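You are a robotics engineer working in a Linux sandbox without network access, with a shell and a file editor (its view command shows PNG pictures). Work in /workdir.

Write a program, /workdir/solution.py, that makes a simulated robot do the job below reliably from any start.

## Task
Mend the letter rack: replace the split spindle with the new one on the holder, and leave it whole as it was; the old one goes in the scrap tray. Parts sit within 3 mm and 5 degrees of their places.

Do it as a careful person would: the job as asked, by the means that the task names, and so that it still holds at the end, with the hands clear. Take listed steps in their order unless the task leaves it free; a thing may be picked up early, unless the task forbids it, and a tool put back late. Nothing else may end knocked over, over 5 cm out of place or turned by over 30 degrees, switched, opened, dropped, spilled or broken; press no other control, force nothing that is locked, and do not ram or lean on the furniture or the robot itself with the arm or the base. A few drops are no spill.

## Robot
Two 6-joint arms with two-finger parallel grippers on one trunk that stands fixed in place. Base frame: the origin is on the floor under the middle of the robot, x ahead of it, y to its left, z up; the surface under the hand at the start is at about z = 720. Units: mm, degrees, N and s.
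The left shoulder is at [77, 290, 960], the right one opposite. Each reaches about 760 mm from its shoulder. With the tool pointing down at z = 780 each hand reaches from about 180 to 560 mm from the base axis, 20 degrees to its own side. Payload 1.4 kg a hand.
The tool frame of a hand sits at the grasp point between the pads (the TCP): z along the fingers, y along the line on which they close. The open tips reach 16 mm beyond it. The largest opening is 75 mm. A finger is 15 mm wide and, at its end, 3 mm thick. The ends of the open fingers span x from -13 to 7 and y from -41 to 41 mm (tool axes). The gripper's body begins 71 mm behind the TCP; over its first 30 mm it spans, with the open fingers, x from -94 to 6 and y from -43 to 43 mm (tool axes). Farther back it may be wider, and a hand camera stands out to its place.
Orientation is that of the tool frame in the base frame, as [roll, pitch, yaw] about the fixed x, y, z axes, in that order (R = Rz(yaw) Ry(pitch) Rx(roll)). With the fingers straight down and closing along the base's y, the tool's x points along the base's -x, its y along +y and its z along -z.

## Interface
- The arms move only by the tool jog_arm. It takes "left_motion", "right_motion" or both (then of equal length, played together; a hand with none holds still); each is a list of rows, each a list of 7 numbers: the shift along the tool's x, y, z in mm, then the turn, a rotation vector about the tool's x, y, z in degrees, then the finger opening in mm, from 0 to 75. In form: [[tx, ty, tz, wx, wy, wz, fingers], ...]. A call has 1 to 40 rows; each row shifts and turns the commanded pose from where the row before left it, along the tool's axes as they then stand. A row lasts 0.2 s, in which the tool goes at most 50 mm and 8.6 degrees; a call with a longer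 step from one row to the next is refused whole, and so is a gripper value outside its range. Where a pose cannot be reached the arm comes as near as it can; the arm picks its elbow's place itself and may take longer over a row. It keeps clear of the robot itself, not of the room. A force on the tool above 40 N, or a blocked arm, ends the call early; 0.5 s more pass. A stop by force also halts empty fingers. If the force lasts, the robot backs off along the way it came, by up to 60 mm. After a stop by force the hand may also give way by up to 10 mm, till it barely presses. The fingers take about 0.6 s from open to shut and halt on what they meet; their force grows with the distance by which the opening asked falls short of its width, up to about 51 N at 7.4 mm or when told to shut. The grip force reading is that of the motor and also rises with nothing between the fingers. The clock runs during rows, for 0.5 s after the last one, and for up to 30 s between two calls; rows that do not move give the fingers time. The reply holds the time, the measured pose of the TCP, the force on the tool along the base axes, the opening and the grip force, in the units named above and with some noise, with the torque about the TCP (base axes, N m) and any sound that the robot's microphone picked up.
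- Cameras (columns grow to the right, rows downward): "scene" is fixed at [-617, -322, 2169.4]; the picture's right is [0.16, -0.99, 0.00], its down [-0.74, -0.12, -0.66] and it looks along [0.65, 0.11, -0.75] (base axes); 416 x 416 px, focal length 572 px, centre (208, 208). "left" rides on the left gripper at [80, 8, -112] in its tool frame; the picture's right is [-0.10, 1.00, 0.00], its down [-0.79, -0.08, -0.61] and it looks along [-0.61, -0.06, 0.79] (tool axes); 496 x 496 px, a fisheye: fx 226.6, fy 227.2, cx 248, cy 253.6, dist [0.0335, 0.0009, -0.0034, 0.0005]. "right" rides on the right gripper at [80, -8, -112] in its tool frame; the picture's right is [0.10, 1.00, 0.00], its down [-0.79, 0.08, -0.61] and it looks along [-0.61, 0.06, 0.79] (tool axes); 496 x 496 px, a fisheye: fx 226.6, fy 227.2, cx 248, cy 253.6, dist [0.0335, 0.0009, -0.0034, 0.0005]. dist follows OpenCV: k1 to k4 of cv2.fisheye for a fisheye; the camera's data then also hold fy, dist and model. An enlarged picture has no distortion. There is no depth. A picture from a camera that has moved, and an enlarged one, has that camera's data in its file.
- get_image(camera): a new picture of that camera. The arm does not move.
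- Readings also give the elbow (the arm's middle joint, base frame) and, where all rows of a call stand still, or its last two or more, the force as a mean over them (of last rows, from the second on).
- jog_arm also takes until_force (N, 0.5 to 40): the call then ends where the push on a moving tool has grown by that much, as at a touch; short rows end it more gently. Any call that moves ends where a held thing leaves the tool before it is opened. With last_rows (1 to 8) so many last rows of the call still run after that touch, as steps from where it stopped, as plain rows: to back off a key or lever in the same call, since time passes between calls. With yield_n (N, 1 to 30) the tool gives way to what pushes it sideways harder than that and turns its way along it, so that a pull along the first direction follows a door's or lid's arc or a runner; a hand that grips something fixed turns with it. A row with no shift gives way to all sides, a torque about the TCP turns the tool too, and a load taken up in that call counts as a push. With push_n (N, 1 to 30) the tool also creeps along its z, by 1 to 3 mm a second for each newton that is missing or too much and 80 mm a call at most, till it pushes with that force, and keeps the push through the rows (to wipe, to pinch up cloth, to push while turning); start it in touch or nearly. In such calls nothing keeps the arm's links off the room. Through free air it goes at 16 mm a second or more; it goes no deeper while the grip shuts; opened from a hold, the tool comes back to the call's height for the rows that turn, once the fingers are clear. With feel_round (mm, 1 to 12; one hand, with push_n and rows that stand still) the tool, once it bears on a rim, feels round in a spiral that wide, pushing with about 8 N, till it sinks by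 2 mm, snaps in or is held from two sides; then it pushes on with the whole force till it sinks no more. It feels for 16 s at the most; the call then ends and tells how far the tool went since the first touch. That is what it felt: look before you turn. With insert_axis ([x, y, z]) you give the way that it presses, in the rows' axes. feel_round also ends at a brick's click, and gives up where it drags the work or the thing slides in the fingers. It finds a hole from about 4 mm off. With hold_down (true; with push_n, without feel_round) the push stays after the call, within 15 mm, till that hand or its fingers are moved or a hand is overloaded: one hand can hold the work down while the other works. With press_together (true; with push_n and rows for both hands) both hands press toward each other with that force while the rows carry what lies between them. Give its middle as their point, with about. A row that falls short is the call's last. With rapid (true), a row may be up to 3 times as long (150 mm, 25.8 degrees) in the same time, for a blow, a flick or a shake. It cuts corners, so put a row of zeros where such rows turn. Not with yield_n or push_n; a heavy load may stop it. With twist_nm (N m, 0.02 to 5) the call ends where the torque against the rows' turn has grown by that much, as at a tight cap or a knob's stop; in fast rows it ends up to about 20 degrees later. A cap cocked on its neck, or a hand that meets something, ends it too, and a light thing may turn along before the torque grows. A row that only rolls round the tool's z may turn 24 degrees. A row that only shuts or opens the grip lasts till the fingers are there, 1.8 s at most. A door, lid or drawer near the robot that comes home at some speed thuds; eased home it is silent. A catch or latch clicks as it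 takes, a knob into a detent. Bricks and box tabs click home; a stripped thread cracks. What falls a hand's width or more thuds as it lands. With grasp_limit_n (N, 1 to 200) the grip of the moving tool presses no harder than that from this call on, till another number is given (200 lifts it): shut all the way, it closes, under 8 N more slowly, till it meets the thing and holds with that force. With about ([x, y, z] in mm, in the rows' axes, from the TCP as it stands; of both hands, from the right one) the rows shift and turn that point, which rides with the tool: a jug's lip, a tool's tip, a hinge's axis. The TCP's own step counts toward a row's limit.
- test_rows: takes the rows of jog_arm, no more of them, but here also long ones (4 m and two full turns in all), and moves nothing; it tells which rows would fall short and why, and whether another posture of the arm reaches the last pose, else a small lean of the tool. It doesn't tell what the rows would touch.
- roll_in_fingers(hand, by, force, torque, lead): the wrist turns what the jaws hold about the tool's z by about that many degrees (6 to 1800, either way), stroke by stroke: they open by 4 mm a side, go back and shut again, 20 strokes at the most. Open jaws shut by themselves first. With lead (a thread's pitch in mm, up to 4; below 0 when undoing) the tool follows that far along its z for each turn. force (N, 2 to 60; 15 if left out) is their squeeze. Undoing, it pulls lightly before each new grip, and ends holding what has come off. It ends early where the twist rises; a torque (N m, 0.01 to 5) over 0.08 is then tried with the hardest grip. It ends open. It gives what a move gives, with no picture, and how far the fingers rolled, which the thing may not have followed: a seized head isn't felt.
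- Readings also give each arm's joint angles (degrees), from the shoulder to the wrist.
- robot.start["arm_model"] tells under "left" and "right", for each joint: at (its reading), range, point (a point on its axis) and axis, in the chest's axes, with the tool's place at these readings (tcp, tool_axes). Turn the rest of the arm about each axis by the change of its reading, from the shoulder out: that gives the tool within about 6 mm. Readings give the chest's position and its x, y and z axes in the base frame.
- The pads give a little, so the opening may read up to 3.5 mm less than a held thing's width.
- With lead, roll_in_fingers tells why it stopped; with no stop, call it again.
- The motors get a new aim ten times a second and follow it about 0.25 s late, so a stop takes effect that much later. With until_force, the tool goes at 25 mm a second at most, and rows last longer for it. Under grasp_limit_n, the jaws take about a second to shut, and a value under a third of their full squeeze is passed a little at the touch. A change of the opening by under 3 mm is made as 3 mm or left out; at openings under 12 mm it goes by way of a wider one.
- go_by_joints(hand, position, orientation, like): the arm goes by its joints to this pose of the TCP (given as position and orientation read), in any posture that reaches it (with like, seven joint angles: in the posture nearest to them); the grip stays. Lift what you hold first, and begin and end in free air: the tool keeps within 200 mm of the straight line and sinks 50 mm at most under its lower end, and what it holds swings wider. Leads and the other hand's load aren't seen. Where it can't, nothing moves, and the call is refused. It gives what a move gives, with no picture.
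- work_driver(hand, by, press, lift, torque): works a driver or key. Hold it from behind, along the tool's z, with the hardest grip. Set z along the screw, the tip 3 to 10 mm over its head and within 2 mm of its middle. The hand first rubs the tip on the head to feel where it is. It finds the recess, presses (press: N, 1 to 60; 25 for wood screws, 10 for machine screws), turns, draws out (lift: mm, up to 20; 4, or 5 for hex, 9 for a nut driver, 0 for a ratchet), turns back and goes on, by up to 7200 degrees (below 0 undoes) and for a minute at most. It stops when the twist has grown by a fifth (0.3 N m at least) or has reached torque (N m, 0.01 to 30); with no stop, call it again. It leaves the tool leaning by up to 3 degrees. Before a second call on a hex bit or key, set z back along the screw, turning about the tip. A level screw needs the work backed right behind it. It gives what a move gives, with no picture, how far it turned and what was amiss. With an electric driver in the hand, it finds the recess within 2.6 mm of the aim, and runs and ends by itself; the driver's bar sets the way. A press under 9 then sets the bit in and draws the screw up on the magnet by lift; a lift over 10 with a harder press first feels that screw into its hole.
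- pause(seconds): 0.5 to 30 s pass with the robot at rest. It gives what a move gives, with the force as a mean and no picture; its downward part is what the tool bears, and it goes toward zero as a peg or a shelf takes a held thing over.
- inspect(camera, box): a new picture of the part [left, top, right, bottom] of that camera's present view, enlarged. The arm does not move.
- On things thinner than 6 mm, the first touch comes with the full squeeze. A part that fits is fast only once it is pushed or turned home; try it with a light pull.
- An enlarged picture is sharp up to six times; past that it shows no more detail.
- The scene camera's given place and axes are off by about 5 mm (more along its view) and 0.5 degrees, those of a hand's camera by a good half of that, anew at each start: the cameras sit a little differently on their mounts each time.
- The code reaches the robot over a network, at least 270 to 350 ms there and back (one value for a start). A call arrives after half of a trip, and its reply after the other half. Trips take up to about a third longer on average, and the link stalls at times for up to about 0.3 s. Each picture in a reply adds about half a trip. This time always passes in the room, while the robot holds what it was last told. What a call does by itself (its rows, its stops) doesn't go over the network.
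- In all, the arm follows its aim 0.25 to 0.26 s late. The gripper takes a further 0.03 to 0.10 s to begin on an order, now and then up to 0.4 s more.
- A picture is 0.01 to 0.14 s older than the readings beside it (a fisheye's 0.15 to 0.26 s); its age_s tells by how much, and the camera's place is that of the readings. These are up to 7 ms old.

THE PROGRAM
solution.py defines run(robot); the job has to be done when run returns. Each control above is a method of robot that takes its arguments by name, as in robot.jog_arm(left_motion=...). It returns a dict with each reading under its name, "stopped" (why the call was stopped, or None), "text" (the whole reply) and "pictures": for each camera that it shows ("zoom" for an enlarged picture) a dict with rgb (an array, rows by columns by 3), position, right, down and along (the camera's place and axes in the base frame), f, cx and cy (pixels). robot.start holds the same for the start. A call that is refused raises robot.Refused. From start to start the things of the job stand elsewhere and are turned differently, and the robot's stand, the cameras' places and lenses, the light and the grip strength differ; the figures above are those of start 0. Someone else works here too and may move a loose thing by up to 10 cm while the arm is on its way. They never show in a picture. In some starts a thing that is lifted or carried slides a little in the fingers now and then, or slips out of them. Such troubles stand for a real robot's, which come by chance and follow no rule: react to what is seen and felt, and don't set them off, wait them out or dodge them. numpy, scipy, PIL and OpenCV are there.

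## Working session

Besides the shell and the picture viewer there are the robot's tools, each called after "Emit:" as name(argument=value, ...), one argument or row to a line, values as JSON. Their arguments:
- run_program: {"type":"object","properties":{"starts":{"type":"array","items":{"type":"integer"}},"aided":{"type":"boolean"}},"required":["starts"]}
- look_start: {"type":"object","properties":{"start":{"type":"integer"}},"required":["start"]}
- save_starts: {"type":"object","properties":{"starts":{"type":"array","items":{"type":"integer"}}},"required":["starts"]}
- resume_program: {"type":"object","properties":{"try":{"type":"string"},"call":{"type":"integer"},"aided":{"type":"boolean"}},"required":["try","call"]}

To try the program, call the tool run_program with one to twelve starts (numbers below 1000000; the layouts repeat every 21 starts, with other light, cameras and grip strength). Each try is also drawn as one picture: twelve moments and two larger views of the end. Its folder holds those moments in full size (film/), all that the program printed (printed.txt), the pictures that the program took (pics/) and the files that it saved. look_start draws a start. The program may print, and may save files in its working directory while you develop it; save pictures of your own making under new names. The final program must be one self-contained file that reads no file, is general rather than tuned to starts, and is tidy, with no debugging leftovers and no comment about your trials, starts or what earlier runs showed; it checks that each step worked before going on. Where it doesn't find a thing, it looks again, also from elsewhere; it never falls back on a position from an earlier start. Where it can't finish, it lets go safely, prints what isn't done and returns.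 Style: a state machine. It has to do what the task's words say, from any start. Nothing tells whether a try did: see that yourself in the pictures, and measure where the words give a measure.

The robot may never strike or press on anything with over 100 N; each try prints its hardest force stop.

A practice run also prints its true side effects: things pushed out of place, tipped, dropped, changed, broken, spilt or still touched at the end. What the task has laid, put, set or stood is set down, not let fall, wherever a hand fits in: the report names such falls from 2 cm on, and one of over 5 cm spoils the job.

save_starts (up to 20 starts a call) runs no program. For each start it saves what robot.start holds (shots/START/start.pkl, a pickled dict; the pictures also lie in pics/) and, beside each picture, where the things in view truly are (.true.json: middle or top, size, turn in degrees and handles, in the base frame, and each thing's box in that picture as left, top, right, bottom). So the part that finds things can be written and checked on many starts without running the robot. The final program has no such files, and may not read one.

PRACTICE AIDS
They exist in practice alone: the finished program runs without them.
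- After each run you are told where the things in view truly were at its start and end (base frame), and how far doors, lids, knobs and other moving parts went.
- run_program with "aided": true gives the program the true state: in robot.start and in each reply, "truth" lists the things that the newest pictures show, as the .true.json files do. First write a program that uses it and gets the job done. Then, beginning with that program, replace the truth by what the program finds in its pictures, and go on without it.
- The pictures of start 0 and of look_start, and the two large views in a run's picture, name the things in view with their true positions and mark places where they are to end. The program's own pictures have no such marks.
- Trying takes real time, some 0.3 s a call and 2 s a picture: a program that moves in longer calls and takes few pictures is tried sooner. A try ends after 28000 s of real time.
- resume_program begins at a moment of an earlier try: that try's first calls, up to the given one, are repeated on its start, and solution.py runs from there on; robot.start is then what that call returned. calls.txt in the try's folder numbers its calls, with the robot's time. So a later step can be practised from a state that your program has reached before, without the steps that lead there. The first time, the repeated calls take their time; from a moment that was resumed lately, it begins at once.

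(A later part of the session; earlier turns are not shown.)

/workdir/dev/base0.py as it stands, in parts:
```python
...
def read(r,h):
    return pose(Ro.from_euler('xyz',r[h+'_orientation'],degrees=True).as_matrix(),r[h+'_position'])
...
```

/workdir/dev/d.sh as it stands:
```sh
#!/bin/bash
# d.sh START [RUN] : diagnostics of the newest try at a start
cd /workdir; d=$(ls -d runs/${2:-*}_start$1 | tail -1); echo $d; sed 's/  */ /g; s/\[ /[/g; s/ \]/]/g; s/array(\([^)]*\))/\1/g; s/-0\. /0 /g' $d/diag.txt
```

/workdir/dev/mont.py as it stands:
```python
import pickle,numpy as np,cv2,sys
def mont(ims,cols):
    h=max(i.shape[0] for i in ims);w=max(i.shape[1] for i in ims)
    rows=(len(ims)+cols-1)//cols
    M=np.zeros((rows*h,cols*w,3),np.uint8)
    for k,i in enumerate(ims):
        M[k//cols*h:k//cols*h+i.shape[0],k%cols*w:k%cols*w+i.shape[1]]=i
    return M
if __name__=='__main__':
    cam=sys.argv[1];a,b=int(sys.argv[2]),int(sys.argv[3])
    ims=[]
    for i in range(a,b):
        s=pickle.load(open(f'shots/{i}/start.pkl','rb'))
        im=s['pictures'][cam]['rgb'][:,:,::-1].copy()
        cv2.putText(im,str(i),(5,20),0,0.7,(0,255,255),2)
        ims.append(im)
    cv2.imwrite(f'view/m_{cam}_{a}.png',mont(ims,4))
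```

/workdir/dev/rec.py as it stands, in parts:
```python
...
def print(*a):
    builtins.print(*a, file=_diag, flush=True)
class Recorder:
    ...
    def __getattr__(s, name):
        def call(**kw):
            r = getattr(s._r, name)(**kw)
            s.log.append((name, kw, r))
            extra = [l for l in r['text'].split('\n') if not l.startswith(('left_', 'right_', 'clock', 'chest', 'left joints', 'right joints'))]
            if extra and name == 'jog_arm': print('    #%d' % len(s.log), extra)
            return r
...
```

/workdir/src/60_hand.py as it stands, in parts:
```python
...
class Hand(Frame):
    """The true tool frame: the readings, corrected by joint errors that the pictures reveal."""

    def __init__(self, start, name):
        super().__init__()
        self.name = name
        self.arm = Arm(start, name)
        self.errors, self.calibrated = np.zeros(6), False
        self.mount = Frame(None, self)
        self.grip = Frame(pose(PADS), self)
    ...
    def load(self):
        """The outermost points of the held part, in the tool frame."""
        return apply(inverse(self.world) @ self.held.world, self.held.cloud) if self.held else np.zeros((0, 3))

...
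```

```bash
cd /workdir; bash dev/d.sh 13 | cut -c1-260 | head -150
```

```text
runs/015_start13
SURVEY 
 #1 travel l t30 az0 q6 33 room20 [320. 140. 1060.] off [0.5 0.2 -1.8]
 #3 travel r t30 az0 q6 33 room20 [320. -140. 1060.] off [-0.3 0.4 -1.]
 #7 locate l rack ('0.87', 482, [412.3, -5.6, 717.1], -88, 2)
 #8 locate r rack ('0.89', 527, [450.2, 5.2, 727.8], -87, 2)
 #9 locate l holder ('0.76', 151, [620. , -155.4, 720.], 156, 0)
 #10 locate l tray ('0.68', 152, [327.3, 208.9, 720.], 133, 0)
 #11 locate l leaflet ('0.76', 191, [594.6, 286.2, 720.], -31, 0)
 #11 survey [('rack', 430.0, 6.0, -87), ('hold', 620.0, -155.0, 156), ('tray', 327.0, 209.0, 133), ('leaf', 595.0, 286.0, -31)] [[-0.1, -0.1, -0.1, -0.7, 1.9, -0.3], [-0.2, 0.1, 0.1, 1.5, -1.5, 0.2]]
 #12 travel l t30 az0 q6 -5 room22 [300. 320. 1060.] off [0.3 0.7 -0.2]
 #13 travel r t30 az0 q6 -5 room22 [300. -320. 1060.] off [-0.3 0. -0.4]
 #16 locate l rack ('0.83', 470, [428.3, 12.9, 716.4], -87, 1)
 #17 locate r rack ('0.85', 499, [431. , 3.4, 714.9], -87, 1)
 #17 survey [('rack', 430.0, 7.0, -87), ('hold', 620.0, -155.0, 156), ('tray', 327.0, 209.0, 133), ('leaf', 595.0, 286.0, -31)] [[-0.3, 0.2, -0.2, -0.5, 1.3, 0.4], [0.1, -0.4, 0 , 1.6, -1.8, -0.1]]
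PULL_FINIAL finial
 #18 travel r t22 az90 q6 34 room16 [430. 22. 874.] off [-0.4 -0.6 2.2]
 #19 look r d[10.9 -10.2 -4.7] e[-1.6 0.3 -0.2 1. -1.8 -0.7] rac1.0 hol0.9 tra0.8 new0.9 rai0.9 fin0.8 fin0.8 spl0.8 spi0.8 spi0.7
 #22 look rz d[0 0.4 -1.] e[-1.6 0.4 -0.2 0.8 -2. -0.8] rac0.9 hol0.9 tra0.8 new0.9 rai0.9 fin0.8 fin0.6 spl0.6 spi0.9 spi0.7
 #27 settle 5 [0.1 0.3 11.9] [-0.1 -0.1 0.2]
 #36 lower -0.6 gap 0.0 11:1.6/0.3/2 9:0.9/0.3/3 6:0.8/0.2/3 5:0.6/0.3/4 3:1.2/0.3/4 -0:0.6/0.3/4 -1:0.6/0.3/6 -1:0.4/0.3/9 -1:0.7/0.5/11
 #37 travel l t12 az-117 q6 83 room25 [425. 80. 875.] off [1.1 3. 2.9]
 #40 locate l tray None
 #40 look l d[-0.6 1.1 0.9] e[-0.3 -0.1 -0.1 -0.3 1.7 0.4] rac0.7 tra0.5 rai0.7 fin0.8
 #44 locate l tray None
 #44 look lz d[0.3 0.4 -0.2] e[-0.2 0.1 -0.5 0.2 2.1 1.] rac0.7 tra0.5 rai0.3 fin0.7 fin0.1 spi0.2 spi0.2
 #48 settle 4 [-0.5 -0.2 22.6] [0.1 0. 0.4]
 #51 settle 2 [0.4 -0.4 -0.3] [0. -0.4 -0.]
 #53 push r -9 moved [0.5 -0.9 -1.8] F [0.6 -0.4 7.2] 0.0
 #54 push l 4 moved [-0.9 -0.8 1.] F [-1.4 -0.2 -4.8] 19.8
 #55 push r -11 moved [0.1 -0.8 -2.2] F [-0.3 0.3 9.9] 0.0
 #56 push l 6 moved [-0.9 -1.2 1.1] F [0.3 0.2 -5.9] 19.8
 #57 push r -14 moved [-0.3 -0.8 -2.8] F [0.3 0.2 12.4] 0.0
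 #58 ['heard: pop']
 #58 push l 7 moved [2.7 -7. 15.5] F [0.2 -0.8 -0.2] 19.8
 #62 lift None gap 19.8 16:2.3/0.9/-2 19:1.1/0.6/-3 24:0.9/0.2/-2
 #67 locate l tray ('0.57', 194, [323.3, 205.6, 720.], 134, 0)
 #67 look lz d[-0.8 -1.8 -0.5] e[0.3 0.2 -0.7 0.2 2.7 1.] rac0.8 tra0.7(6) rai0.7 fin0.9 fin0.6 spi0.7 spi0.7 grip [-1.8 0.7 -1.1] [-0.5 -1.4 -0.2]
PARK finial
 #69 travel l t13 az-118 q6 96 room22 [273. 48. 878.] off [0.6 0.8 -0.8]
 #70 locate l holder None
 #70 look l d[0.1 4. -0.6] e[-0.1 -0.1 -0.4 0.6 3.2 1.] rac0.9 hol0.3 tra0.6 new0.0 rai0.6 fin0.8 fin0.5 spl0.7 spi0.7 spi0.6 grip [-1.8 0.5 -1.1] [-0.4 -1.6 -0.1]
 #73 locate l tray None
 #73 look lz d[0.1 0.5 0.6] e[-0.1 -0.3 -0.3 0.7 3.3 1.] rac0.8 tra0.5 rai0.8 fin0.9 spl0.8 spi0.8 spi0.8 grip [-2. 0.7 -1.2] [-0.5 -1.1 -0.2]
 #73 settle 0 [0.7 0 27.1] [-0.1 -0.2 0.1]
 #86 lower 0.2 gap 19.8 24:0.6/0.2/2 22:0.7/0.3/2 19:0.6/0.3/2 16:0.2/0.3/1 14:0.4/0.3/2 12:0.2/0.3/2 8:1.0/0.2/1 6:1.3/0.4/1 3:1.1/0.2/1 1:0.9/0.2/1 0:0.3/0.2/3 0:0.5/0.2/6 0:0.5/0.4/8
 #91 look lz d[-0.4 -0.3 -0.5] e[0 -0.1 -0.4 0.7 3.3 1.1] rac0.8 tra0.5 rai0.7 fin0.8 spl0.8 spi0.8 spi0.8
PULL_FINIAL finial
 #93 travel r t30 az0 q6 -5 room22 [300. -320. 1060.] off [0.8 0.9 1.]
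 #95 travel l t22 az-90 q6 33 room18 [431. -9. 874.] off [-1.4 -0.8 2.8]
 #98 locate l holder ('0.94', 92, [631.6, -146.6, 720.], 67, 0)
 #98 look l d[-3.7 -5.1 -0.5] e[0.6 0. -0.4 0.6 2.9 1.3] rac0.9 hol0.3(15) tra0.7 rai0.9 fin0.5 spl0.6 spi0.6 spi0.7
 #102 locate l holder ('0.95', 147, [625.4, -153.1, 720.], 67, 0)
 #102 look lz d[-0.2 -0.9 -0.2] e[0.9 0.1 -0.6 0.8 3.5 1.5] rac0.9 hol0.7(9) tra0.6 rai0.9 fin0.4 fin0.4 spl0.9 spi0.8 spi0.8
 #104 settle 2 [0.5 -0.1 14.4] [0.3 -0.1 0.1]
 #112 lower 1.8 gap 0.0 12:0.7/0.4/3 10:0.9/0.4/3 7:0.7/0.5/3 5:0.5/0.4/3 2:0.7/0.4/3 3:1.1/0.4/6 2:1.1/0.4/8 2:1.0/0.2/10
 #113 travel r t12 az109 q6 93 room25 [434. -66. 875.] off [-0.3 -1. 0.9]
 #115 look r d[-1.7 1.7 2.9] e[-1.2 0 -0.2 1. -1.8 -1.3] rac0.9 hol0.9 tra0.8 rai0.8 fin0.5 fin0.8
 #118 look rz d[-0.2 -0.5 -1.1] e[-1.3 0.2 -0.3 1.1 -2.1 -1.3] rac1.0 hol0.7 tra0.8 rai0.6 fin0.5 fin0.8
 #119 settle 1 [-0.5 -0.3 21.3] [0.1 -0.1 0.]
 #125 settle 5 [-0.1 0.2 -0.7] [0.1 -0.2 -0.]
 #127 push l -9 moved [0.1 1.2 -2.2] F [-2.2 0.8 7.9] 0.0
 #128 push r 4 moved [-0.1 0.8 0.9] F [0. 0.4 -3.8] 19.4
 #129 push l -11 moved [-0.8 0.5 -2.3] F [0. 0.7 10.9] 0.0
 #130 push r 6 moved [-0.3 2.2 1.4] F [4. 1.4 -4.8] 19.4
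 #131 push l -14 moved [-0.2 1.2 -3.] F [-0.4 0.3 12.8] 0.0
 #132 push r 7 moved [0.2 1.5 1.4] F [-0.8 -1.3 -6.] 19.4
 #133 push l -16 moved [-0.9 0.6 -3.1] F [2. -0.4 14.2] 0.0
 #134 ['heard: pop']
 #134 push r 8 moved [0.8 6.9 12.5] F [0.2 -1.4 -1.8] 19.4
 #139 lift None gap 19.4 15:3.9/1.4/-1 15:2.2/0.8/-4 17:1.5/0.4/-6 21:0.7/0.4/-6
 #143 look rz d[-0.1 1.1 0.4] e[-1.1 0.2 -0.3 1.1 -1.9 -1.4] rac0.9 hol0.8 tra0.9 rai0.6 fin0.5 fin0.9 spi0.8 grip [-1. -0.5 -0.4] [0.4 -0.7 0.1]
PARK finial
 #145 travel r t13 az89 q6 97 room21 [425. -173. 879.] off [-0.7 1.2 -2.1]
 #146 look r d[-1.1 1.4 1.7] e[-1. 0 -0.3 1.3 -2.2 -1.4] rac0.8 hol0.9 new0.8 fin0.6 fin0.8 grip [-0.9 -0.7 -0.3] [0.5 -0.7 0.2]
 #149 look rz d[0.4 -0.4 -0.4] e[-1.1 0.1 -0.4 1.3 -2.4 -1.4] rac0.9 hol0.9 new0.8 fin0.9 spi0.6 grip [-1.1 -0.6 -0.3] [0.4 -0.5 0.1]
 #150 settle 1 [0.3 -0.5 24.1] [0.5 -0.2 -0.1]
 #163 lower -0.6 gap 19.4 21:1.3/0.1/-0 18:1.6/0.3/-0 16:0.5/0.2/0 14:0.7/0.1/0 11:0.2/0.2/0 8:0.5/0.2/-1 7:1.9/0.1/1 5:1.4/0.2/2 3:1.4/0.2/2 -0:0.3/0.2/2 -0:0.2/0.2/4 -1:0.5/0.3/6 -1:0.5/0.2/9
 #168 look rz d[0.1 -0.3 -0.6] e[-1.2 0.2 -0.4 1.3 -2.4 -1.3] rac0.9 hol0.8 new0.8 fin0.8 spi0.6
LIFT_RAIL rail
 #170 travel r t30 az0 q6 -5 room22 [300. -320. 1060.] off [0.6 1.1 -0.2]
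 #172 travel l t10 az-86 q6 -46 room15 [429. 8. 875.] off [1. 0.7 -0.1]
 #174 look l d[0.8 1.7 0.1] e[0.7 0.1 -0.7 1. 3.5 1.5] rac0.9 hol0.8 tra0.8 new0.6 rai0.9 fin0.5
 #178 locate l finial ('0.72', 42, [275. , 50.5, 720.], 0, 0)
 #178 look lz d[0.1 0.5 0.] e[0.6 0.2 -0.8 1.1 3.6 1.5] rac0.9 hol0.8 tra0.7 new0.6 rai1.0 fin0.6 spl0.9 spi0.9 spi0.8
 #182 settle 4 [-0.3 -0.1 23.9] [-0.2 0 0.]
 #189 settle 6 [-0.2 0. -0.] [-0.2 -0.1 0.1]
 #201 lift None gap 19.4 1:0.8/0.0/-1 2:0.5/0.2/-3 4:1.0/0.4/-4 8:0.8/0.6/-5 11:1.0/0.6/-5 16:1.0/0.1/-3 18:1.4/0.3/-5 21:0.7/0.2/-5 24:0.7/0.3/-6 28:0.6/0.4/-5 32:0.5/0.3/-5
 #203 look lz d[0.1 -0.4 -1.1] e[0.5 0.3 -0.8 1. 3.2 1.4] rac0.9 hol0.9 tra0.6 new0.7 rai0.9 fin0.7 grip [0.5 0.5 -0.3] [0 -0.4 -0.]
PARK rail
 #205 travel l t10 az-89 q6 -40 room23 [350. -24. 875.] off [-1.2 0.6 -3.3]
 #206 look l d[-0.5 1.5 -1.] e[0.5 0.3 -0.5 1. 3.3 1.4] rac0.9 hol0.8 tra0.7 new0.8 rai0.9 fin0.4 fin0.6 spl0.7 spi0.7 spi0.6 grip [0.4 0.6 -0.9] [0.1 -0.1 0.1]
 #209 locate l tray None
 #209 look lz d[0.1 0.7 -0.2] e[0.5 0.3 -0.4 0.9 3.4 1.3] rac0.8 tra0.2 new0.6 rai0.9 fin0.8 fin0.6 spl0.5 spi0.8 spi0.7 grip [0.4 0.6 -1.] [0. -0.1 0.1]
 #215 settle 6 [-0.3 -0.2 36.6] [0 -0.3 -0.]
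 #234 lower -0.5 gap 19.4 35:0.3/0.3/2 34:1.0/0.4/3 32:1.6/0.5/4 30:0.7/0.5/4 26:1.5/0.1/3 24:1.8/0.4/3 20:0.5/0.5/2 19:0.1/0.4/3 16:0.5/0.4/3 15:2.0/0.1/4 12:1.2/0.2/3 9:0.4/0.2/3 8:0.4/0.3/4 4:0.3/0.2/4 3:1.5/0.2/4 -0:0.9/0.1/4 -0:0.6/0.1/7 -0:0.7/0.1/9 -0:0
 #239 locate l tray None
 #239 look lz d[0.2 -0.4 0.2] e[0.5 0.2 -0.3 0.8 3.5 1.3] rac0.8 tra0.3 new0.6 rai0.9 fin0.8 spl0.4 spi0.0 spi0.0
SCRAP split spindle
 #241 travel l t50 az-86 q6 -47 room38 [428. 14. 868.] off [0 -0.9 -0.5]
 #243 look l d[-2.7 -0.8 1.] e[0.6 0. -0.3 1.2 3. 1.4] rac0.8 hol0.7 new0.7 rai0.9 fin0.7 spl0.3 spi0.5 spi0.3
 #246 look lz d[0.1 0.4 1.] e[0.5 -0.1 -0.5 1.6 3. 1.5] rac0.8 rai0.8 fin0.7 spl0.3 spi0.7 spi0.2
 #247 settle 1 [0.1 -0.3 26.2] [0. -0.2 -0.3]
 #250 settle 2 [0.4 0.6 0.2] [-0.1 0. 0.1]
 #258 lift None gap 12.5 0:0.6/0.1/-0 3:1.1/0.1/-1 6:1.6/0.3/-2 9:1.6/0.4/-2 12:0.5/0.6/-3 17:0.1/0.4/-1 19:0.3/0.4/-2
 #260 look lz d[0.5 0.5 -0.6] e[0.5 0.1 -0.6 1.8 3.1 1.6] rac0.7 rai0.9 fin0.7 spl0.4 spi0.4 spi0.4 grip [-0.5 0.3 -0.] [0.2 0.6 -0.2]
 #262 travel l t24 az44 q6 -91 room27 [328. 181. 883.] off [-0.2 -0.5 -0.4]
 #263 look l d[3. -2.3 1.8] e[0.4 -0.1 -0.9 1.1 3.1 1.8] rac0.8 hol0.7 tra0.5 rai0.9 fin0.7 spl0.6 spi0.7 spi0.7 grip [-0.5 0.4 0.1] [0. 0.3 -0.1]
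 #266 look lz d[-0.5 0.1 -1.6] e[0.4 0.1 -0.5 0.3 3.1 1.8] rac0.8 tra0.8 rai0.9 fin0.4 spl0.5 spi0.8 spi0.6 grip [-0.7 0.4 0.1] [-0.1 -0.1 0.1]
 #268 settle 2 [0.4 -0.5 22.6] [-0.6 -0.3 -0.1]
 #283 lower -3.6 gap 12.9 21:0.8/0.3/2 19:0.6/0.2/2 16:1.0/0.2/2 13:0.5/0.2/1 11:0.4/0.2/2 8:0.6/0.2/2 6:0.8/0.2/2 4:1.5/0.3/2 2:1.5/0.3/3 -1:0.3/0.4/3 -2:1.1/0.3/4 -2:2.3/0.8/6 -2:2.3/1.3/7 -3:3.4/1.1/8 -4:2.1/0.9/9
 #288 locate l split spindle None
 trouble: the split spindle is not to be seen in the tray
SURVEY 
 #291 travel l t30 az0 q6 33 room20 [320. 140. 1060.] off [-0.8 0.9 -2.1]
 #293 travel r t30 az0 q6 33 room20 [320. -140. 1060.] off [-1.7 -1.2 -2.6]
 #297 locate l rack ('0.87', 447, [433.4, 12.7, 720.3], -85, 0)
 #298 locate r rack ('0.87', 448, [431. , 8.4, 723.2], -87, 0)
 #299 locate l split spindle None
 #300 locate r split spindle None
 #300 survey [('rack', 428.0, 7.0, -86), ('hold', 623.0, -151.0, 67), ('tray', 321.0, 205.0, 135), ('leaf', 595.0, 286.0, -31)] [[0.9, 0.1, -0.4, 0.2, 2.7, 1.6], [-1. , 0.4, -0.3, 1.3, -2.3, -1.6]]
 #301 travel l t30 az0 q6 -5 room22 [300. 320. 1060.] off [1.1 1. 1.8]
 #302 travel r t30 az0 q6 -5 room22 [300. -320. 1060.] off [0.5 0.2 0.4]
 #305 locate l rack ('0.85', 412, [426.9, 11.2, 715.5], -86, 1)
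 #306 locate r rack ('0.88', 427, [429.5, 2.9, 717.2], -86, 1)
 #307 locate l split spindle None
 #308 locate r split spindle None
 #308 survey [('rack', 429.0, 7.0, -86), ('hold', 623.0, -151.0, 67), ('tray', 321.0, 205.0, 135), ('leaf', 595.0, 286.0, -31)] [[0.8, 0. , -0.5, 0.3, 2.3, 2.1], [-0.8, 0.2, -0.3, 1.3, -2.6, -1.6]]
 #309 travel l t30 az-25 q6 3 room22 [420. 110. 1060.] off [-1.2 0.2 1.1]
 #310 travel r t30 az25 q6 3 room22 [420. -110. 1060.] off [-1.8 -2.2 -1.]
 #313 locate l rack ('0.75', 311, [428.5, 0.8, 720.8], -86, 1)
 #314 locate r rack ('0.88', 372, [425.9, 11.9, 720.9], -86, 0)
 #315 locate l split spindle None
 #316 locate r split spindle None
 #316 survey [('rack', 428.0, 7.0, -86), ('hold', 623.0, -151.0, 67), ('tray', 321.0, 205.0, 135), ('leaf', 595.0, 286.0, -31)] [[0.6, -0.1, -0.5, 0.6, 2.6, 1.7], [-1.1, 0.2, -0.2, 1.4, -2.3, -1.8]]
 #317 travel l t30 az30 q6 33 room17 [300. 300. 1060.] off [0.3 -2.8 0.]
 #318 travel r t30 az-30 q6 33 room17 [300. -300. 1060.] off [0.2 1.7 -0.2]
 #321 locate l rack ('0.85', 431, [424.8, 12.3, 716.7], -86, 1)
 #322 locate r rack ('0.93', 489, [429.4, 0.7, 717.1], -86, 1)
 #323 locate l split spindle None
 #324 locate r split spindle None
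 #324 survey [('rack', 428.0, 7.0, -86), ('hold', 623.0, -151.0, 67), ('tray', 321.0, 205.0, 135), ('leaf', 595.0, 286.0, -31)] [[0.8, 0 , -0.6, 0.3, 2.3, 2.], [-0.8, 0.1, -0.3, 1.3, -2.8, -1.8]]
 #325 travel l t30 az-10 q6 40 room16 [230. 120. 1060.] off [0. 0 -0.6]
 #326 travel r t30 az10 q6 40 room16 [230. -120. 1060.] off [-0.2 0.2 -0.8]
 #329 locate l rack ('0.85', 509, [424.4, -0.2, 722.], -86, 1)
 #330 locate r rack ('0.83', 499, [423.4, 12.3, 723.1], -86, 1)
 #331 locate l split spindle None
 #332 locate r split spindle None
 #332 survey [('rack', 427.0, 7.0, -86), ('hold', 623.0, -151.0, 67), ('tray', 321.0, 205.0, 135), ('leaf', 595.0, 286.0, -31)] [[0.7, 0. , -0.3, 0.4, 2.8, 1.7], [-1. , 0.3, 0 , 1.2, -2.3, -1.9]]
 trouble: not found: split spindle
```

```bash
cd /workdir; bash dev/d.sh 7 | grep -vE "^ #[0-9]+ (settle|push)" | cut -c1-230 | head -92; ls runs/015_start13/pics | wc -l; ls runs/015_start13/pics | sed -n '150,175p' | tr '\n' ' '
```

```text
runs/015_start7
SURVEY 
 #1 travel l t30 az0 q6 33 room20 [320. 140. 1060.] off [-1.9 0.2 -3.]
 #3 travel r t30 az0 q6 33 room20 [320. -140. 1060.] off [0 0.8 -1.1]
 #7 locate l rack ('0.93', 524, [479.2, 31.2, 701.9], -94, 4)
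 #8 locate r rack ('0.94', 630, [499.5, 13.7, 713.9], -89, 2)
 #9 locate l holder ('0.64', 131, [541. , -159.8, 720.], 8, 0)
 #10 locate l tray ('0.75', 247, [535.5, 315.8, 720.], 89, 0)
 #11 locate l leaflet ('0.65', 239, [812.2, -38. , 720.], -88, 0)
 #11 survey [('rack', 508.0, 16.0, -92), ('hold', 541.0, -160.0, 8), ('tray', 536.0, 316.0, 89), ('leaf', 812.0, -38.0, -88)] [[-0.1, -0.3, -0.2, -2.4, 0.5, 2.3], [-0.6, -0.1, -0.2, -0.1, -0.4, 2.3]]
 #12 travel l t30 az0 q6 -5 room22 [300. 320. 1060.] off [1.2 -0.1 0.8]
 #13 travel r t30 az0 q6 -5 room22 [300. -320. 1060.] off [0.3 -0.1 -0.6]
 #16 locate l rack ('0.85', 557, [507.2, 18.8, 718.6], -92, 0)
 #17 locate r rack ('0.89', 595, [506.6, 14.6, 714.3], -92, 1)
 #17 survey [('rack', 508.0, 17.0, -92), ('hold', 541.0, -160.0, 8), ('tray', 536.0, 316.0, 89), ('leaf', 812.0, -38.0, -88)] [[-0.2, -0.2, -0.2, -2.4, 0.2, 2.5], [-0.7, -0.3, -0.4, 0. , -0.7, 2.4]]
PULL_FINIAL finial
 #18 travel r t70 az75 q6 23 room31 [509. 59. 862.] off [1.2 -1. 2.4]
 #19 look r d[3.9 -7.9 -7.2] e[-1.4 0.1 -0.1 0.3 -0.2 1.5] rac0.9 tra0.9 rai0.8 fin0.6 fin0.8 spl0.7 spi0.9 spi0.9
 #22 look rz d[-0.1 -0.8 0.2] e[-1.5 0 -0.1 0.5 -0.3 1.5] rac0.9 tra0.9 rai0.6 fin0.8 fin0.8 spl0.8 spi0.8 spi0.9
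 #34 lower -0.6 gap 0.0 14:1.1/0.1/4 9:1.5/0.4/2 7:1.6/0.5/3 4:1.1/0.6/2 4:1.7/0.4/5 3:0.6/0.6/6 0:1.6/0.6/5 -0:1.1/0.6/8 -0:1.2/0.5/10 -1:2.2/0.8/12
 #35 travel l t12 az-92 q6 104 room14 [509. 90. 875.] off [-2.1 0.1 3.7]
 #37 look l d[-1. 0.5 -1.6] e[0 -0.1 -0.1 -2.3 0.8 2.4] rac0.9 tra0.8 fin0.7
 #40 look lz d[-0.7 -2.5 -0.1] e[0.4 -0.2 -0.1 -2.5 1.3 2.3] rac0.9 tra0.8 rai0.6 fin0.8
 #57 ['stops so far: 1', 'stopped in row 3 (right hand): the arm was blocked; the commanded pose is now the measured one']
 trouble: stopped in row 3 (right hand): the arm was blocked; the commanded pose is now the measured one
 #58 ['stops so far: 1']
 #59 ['stops so far: 1']
PARK finial
 #60 ['stops so far: 1']
 #61 ['stops so far: 1']
 #61 travel l t12 az-134 q6 60 room18 [424. 125. 877.] off [11.8 6. -40.6]
 #63 locate l rack None
 #63 look l d[0 0. 0.3] e[0.4 -0.2 -0.1 -2.4 1.3 2.3] rac0.2 rai0.0 fin0.7 spl0.0 spi0.0 spi0.0 grip [0.7 0.1 0.4] [-0.1 0.9 -0.]
 #64 ['stops so far: 1']
 #67 locate l rack None
 #68 locate l holder None
 #68 look lz d[-0.7 -0.5 -0.1] e[0.6 -0.2 -0.1 -2.4 1.4 2.1] rac0.3 hol0.2 rai0.1 fin0.9 spl0.0 spi0.0 spi0.0 grip [-0.7 0.9 -0.2] [-0.7 -0.9 -0.2]
 #69 ['stops so far: 1']
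 #70 ['stops so far: 1']
 #71 ['stops so far: 1']
 #72 ['stops so far: 1']
 #73 ['stops so far: 1']
 #74 ['stops so far: 1']
 #75 ['stops so far: 1']
 #76 ['stops so far: 1']
 #77 ['stops so far: 1']
 #78 ['stops so far: 1']
 #79 ['stops so far: 1']
 #80 ['stops so far: 1']
 #81 ['stops so far: 1']
 #82 ['stops so far: 1']
 #82 lower 79.5 gap 19.4 80:3.5/1.4/54 80:3.2/1.3/56 80:2.8/0.9/57 80:2.6/0.8/59 80:1.8/0.8/61 79:1.0/0.6/63
 #83 ['stops so far: 1']
 #84 ['stops so far: 1']
 #85 ['stops so far: 1']
 #88 locate l rack ('0.74', 263, [442.2, 111.8, 720.], -108, 0)
 #88 look lz d[-0.1 0.7 1.5] e[0.4 -0.4 -0.2 -2.3 1.1 1.8] rac0.4(114) tra0.9 rai0.5 fin0.5 spl0.3 spi0.8
 trouble: the finial is not to be seen where it was
 #89 ['stops so far: 1']
 #90 ['stops so far: 1']
PULL_FINIAL finial
 #91 ['stops so far: 1']
 #92 ['stops so far: 1']
 #92 travel r t30 az0 q6 -5 room22 [300. -320. 1060.] off [21.2 -3.5 5.4]
 #93 ['left hand out of reach, approached as far as the arm can: row 1 (row 1: joint 4 at its end (1 is at the shoulder); short by 26.0 mm and 2.0 degrees)', 'stops so far: 1']
 trouble: a pose is out of reach
 #94 ['stops so far: 1']
 #95 ['stops so far: 1']
PULL_FINIAL finial
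 #96 ['stops so far: 1']
 #96 travel r t30 az0 q6 -5 room22 [300. -320. 1060.] off [12.8 -5.3 3.3]
 #97 ['stops so far: 1']
 #97 travel l t34 az-90 q6 17 room28 [438. 100. 872.] off [4.1 1.9 7.9]
 #98 ['stops so far: 1']
 #100 locate l holder ('0.64', 209, [542.5, -166.4, 720.], 96, 0)
 #100 look l d[-1.6 2.6 -0.6] e[0 -0.3 0. -1.9 0.8 2.] rac0.9 hol0.4(6) tra0.8 new0.7 rai0.6 fin0.6 spl0.7 spi0.8 spi0.7
 #101 ['stops so far: 1']
 #103 look lz d[0.5 0. 0.4] e[-0.1 -0.3 0 -1.9 0.6 1.9] rac0.8 hol0.8 tra0.8 new0.7 rai0.9 fin0.8 spl0.6 spi0.7 spi0.9
 #104 ['stops so far: 1']
 #105 ['stops so far: 1']
 #106 ['stops so far: 1']
 #107 ['stops so far: 1']
 #108 ['stops so far: 1']
 #109 ['stops so far: 1']
 #110 ['stops so far: 1']
 #111 ['stops so far: 1']
 #112 ['stops so far: 1']
 #113 ['stops so far: 1']
 #114 ['stops so far: 1']
 #115 ['stops so far: 1']
 #116 ['stops so far: 1']
 #117 ['stops so far: 1']
484
346_zoom.png 347_zoom.json 347_zoom.png 348_zoom.json 348_zoom.png 349_zoom.json 349_zoom.png 353_left.json 353_left.png 354_right.json 354_right.png 355_zoom.json 355_zoom.png 356_zoom.json 356_zoom.png 357_zoom.json 357_zoom.png 358_zoom.json 358_zoom.png 361_left.json 361_left.png 362_right.json 362_right.png 363_zoom.json 363_zoom.png 364_zoom.json 
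```

```bash
cd /workdir; bash dev/d.sh 7 | grep -E "push" | cut -c1-150 | head -30; cat > dev/rl.py <<'E'
from lib import *
def runlog(start,run='*'):
    d=sorted(glob.glob(f'/workdir/runs/{run}_start{start}'))[-1]
    return pickle.load(open(d+'/log.pkl','rb'))
E
cd dev; python3 - <<'E'
from rl import *
s,L=runlog(7)
for k in range(49,59):
    n,kw,r=L[k]
    for key,rows in kw.items():
        if key.endswith('motion'):print(k+1,key,len(rows),np.array(rows)[:,:6].sum(0),r['right_joint angles'],r['right_wrist_force'],r['right_moment'],r['stopped'])
s,L=runlog(13)
ims=[]
for k in (286,287,288,298,299,265,266,245,246):
    n,kw,r=L[k-1]
    for c,p in r.get('pictures',{}).items():
        im=p['rgb'][:,:,::-1].copy();cv2.putText(im,'%d %s'%(k,c),(5,20),0,.7,(0,255,255),2);ims.append(im)
cv2.imwrite('../view/a.png',mont(ims[:6],3))
E
```

```text
 #47 push r -8 moved [-0.2 -0.3 -2.2] F [0.2 -0.1 6.7] 0.0
 #48 push l 4 moved [0.5 -0.2 0.5] F [-4. 0.3 -5.6] 19.7
 #49 push r -9 moved [-1.1 0.7 -2.9] F [-2.1 -0.1 8.9] 0.0
 #50 push l 6 moved [0.4 -1.1 1.] F [0.8 -0.7 -5.] 19.7
 #51 push r -11 moved [-0.4 -1. -3.7] F [-1.8 -0.1 11.3] 0.0
 #52 push l 7 moved [0.6 -1.3 1.1] F [-2.1 0.5 -7.8] 19.7
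 #53 push r -13 moved [-1.1 -1.3 -4.4] F [0.2 0.8 11.3] 0.0
 #54 push l 8 moved [0.7 -1.3 1.4] F [0. -0.2 -8.1] 19.7
 #55 push r -14 moved [-1.3 -1.3 -5.2] F [-1. 0.9 14.4] 0.0
 #56 push l 10 moved [0.5 -1.4 1.7] F [2.5 -0.1 -8.] 19.7
 #139 push l -9 moved [0.9 1.1 -1.4] F [-1.2 0.1 7.4] 0.0
 #140 push r 4 moved [-0.8 1.3 1.] F [-0.3 0.9 -3.8] 19.4
 #141 push l -11 moved [0.9 1.8 -1.6] F [0.8 -1.5 10.2] 0.0
 #142 push r 6 moved [-0.8 1.6 1.3] F [1.1 0.1 -5.7] 19.4
 #143 push l -14 moved [0.9 2.3 -2.] F [-3.5 -0.6 11.5] 0.0
 #144 push r 7 moved [-0.6 1.7 1.4] F [-0.4 -1.6 -8.] 19.4
 #145 push l -16 moved [0.5 1. -2.2] F [-0.7 1. 14.4] 0.0
 #146 push r 8 moved [-0.5 2.2 1.5] F [-2.6 -1.3 -8.5] 19.4
 #147 push l -18 moved [0.7 1.9 -2.5] F [0.3 -0.7 16.4] 0.0
 #148 push r 10 moved [0.8 0.7 1.4] F [-4.3 -3.5 -8.7] 19.4
 #149 push l -20 moved [0.7 2.3 -2.9] F [-0.1 0.2 18.4] 0.0
 #150 push r 12 moved [6.8 15.1 28.8] F [2.7 1.2 -0.6] 19.4Traceback (most recent call last):
  File "<stdin>", line 2, in <module>
  File "/workdir/dev/rl.py", line 4, in runlog
    return pickle.load(open(d+'/log.pkl','rb'))
                       ~~~~^^^^^^^^^^^^^^^^^^^
FileNotFoundError: [Errno 2] No such file or directory: '/workdir/runs/015_start7/log.pkl'
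```

View /workdir/view/a.png

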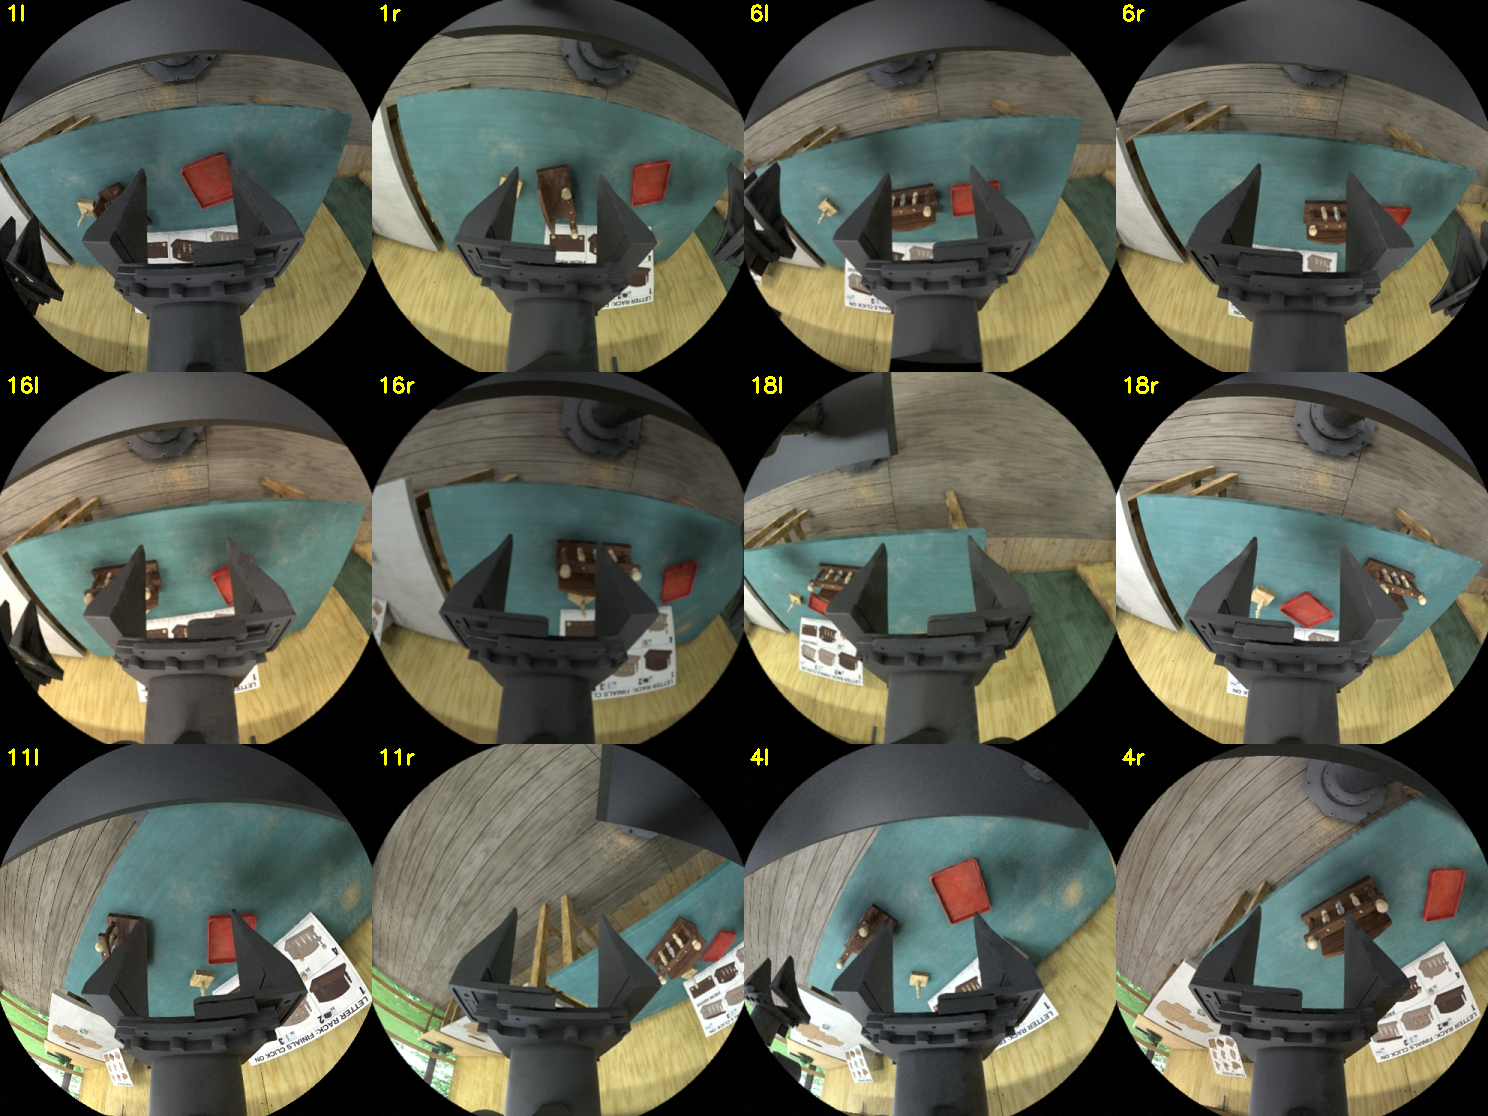

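```bash
cd /workdir; python3 - <<'E'
p='dev/rec.py';s=open(p).read()
s=s.replace("s.log.append((name, kw, r))","s.log.append((name, kw, {**r, 'pictures': {c: {k: v for k, v in p.items() if k != 'rgb'} for c, p in r.get('pictures', {}).items()}}))")
s=s.replace("'left joints', 'right joints'))]","'left joints', 'right joints', 'stops so far'))]")
open(p,'w').write(s)
E
cat > dev/rl.py <<'E'
from lib import *
def rundir(start,run='*'): return sorted(glob.glob(f'/workdir/runs/{run}_start{start}'))[-1]
def runlog(start,run='*'):
    d=rundir(start,run);s,L=pickle.load(open(d+'/log.pkl','rb'))
    off=0
    for k,(n,kw,r) in enumerate(L):
        for c,p in r['pictures'].items():p['rgb']=cv2.imread(f'{d}/pics/{k+1:03d}_{c}.png')[:,:,::-1].copy()
    return s,L
E
cat > dev/pv.py <<'E'
"pv.py START RUN n n n ... : montage of a run's pictures -> view/a.png"
import sys,glob,cv2,os
from mont import mont
if os.path.exists('/workdir/view/a.png'):os.remove('/workdir/view/a.png')
d=sorted(glob.glob(f'/workdir/runs/{sys.argv[2]}_start{sys.argv[1]}'))[-1];ims=[]
for k in sys.argv[3:]:
    for f in sorted(glob.glob(f'{d}/pics/{int(k):03d}_*.png')):
        im=cv2.resize(cv2.imread(f),(400,400),interpolation=cv2.INTER_AREA);cv2.putText(im,os.path.basename(f)[:-4],(5,20),0,.6,(0,255,255),2);ims.append(im)
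cv2.imwrite('/workdir/view/a.png',mont(ims,min(3,len(ims))));print(len(ims))
E
cd dev; python3 pv.py 13 015 246 265 266 287 288 299
```

```text
Traceback (most recent call last):
  File "/workdir/dev/pv.py", line 9, in <module>
    cv2.imwrite('/workdir/view/a.png',mont(ims,min(3,len(ims))));print(len(ims))
                                      ~~~~^^^^^^^^^^^^^^^^^^^^^
  File "/workdir/dev/mont.py", line 3, in mont
    h=max(i.shape[0] for i in ims);w=max(i.shape[1] for i in ims)
ValueError: max() iterable argument is empty
```

View /workdir/view/a.png

```text
The path /workdir/view/a.png does not exist. Please provide a valid path.
```

```bash
cd /workdir; ls; wc -l src/*.py; ls runs | tail -20; ls runs/015_start13 runs/015_start13/pics | head -30
```

```text
__pycache__
dev
pics
runs
shots
solution.py
src
src_v1
start0
view
  134 src/10_geom.py
  129 src/20_solids.py
   79 src/25_kinematics.py
  168 src/30_models.py
  254 src/40_vision.py
   74 src/45_search.py
  110 src/60_hand.py
  187 src/65_world.py
  210 src/70_plan.py
  115 src/80_motion.py
  251 src/90_job.py
 1711 total
008_start13
009_start13
010_start12
010_start13
011_start13
012_start13
013_start13
014_start0
014_start1
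014_start10
014_start2
014_start3
014_start4
014_start5
014_start6
014_start7
014_start8
014_start9
015_start13
015_start7
runs/015_start13:
calls.txt
diag.txt
film
film.png
pics
printed.txt
solution.py

runs/015_start13/pics:
000_left.json
000_left.png
000_right.json
000_right.png
000_scene.json
000_scene.png
006_left.json
006_left.png
007_right.json
007_right.png
008_zoom.json
008_zoom.png
009_zoom.json
009_zoom.png
011_zoom.json
011_zoom.png
012_zoom.json
012_zoom.png
013_zoom.json
013_zoom.png
```

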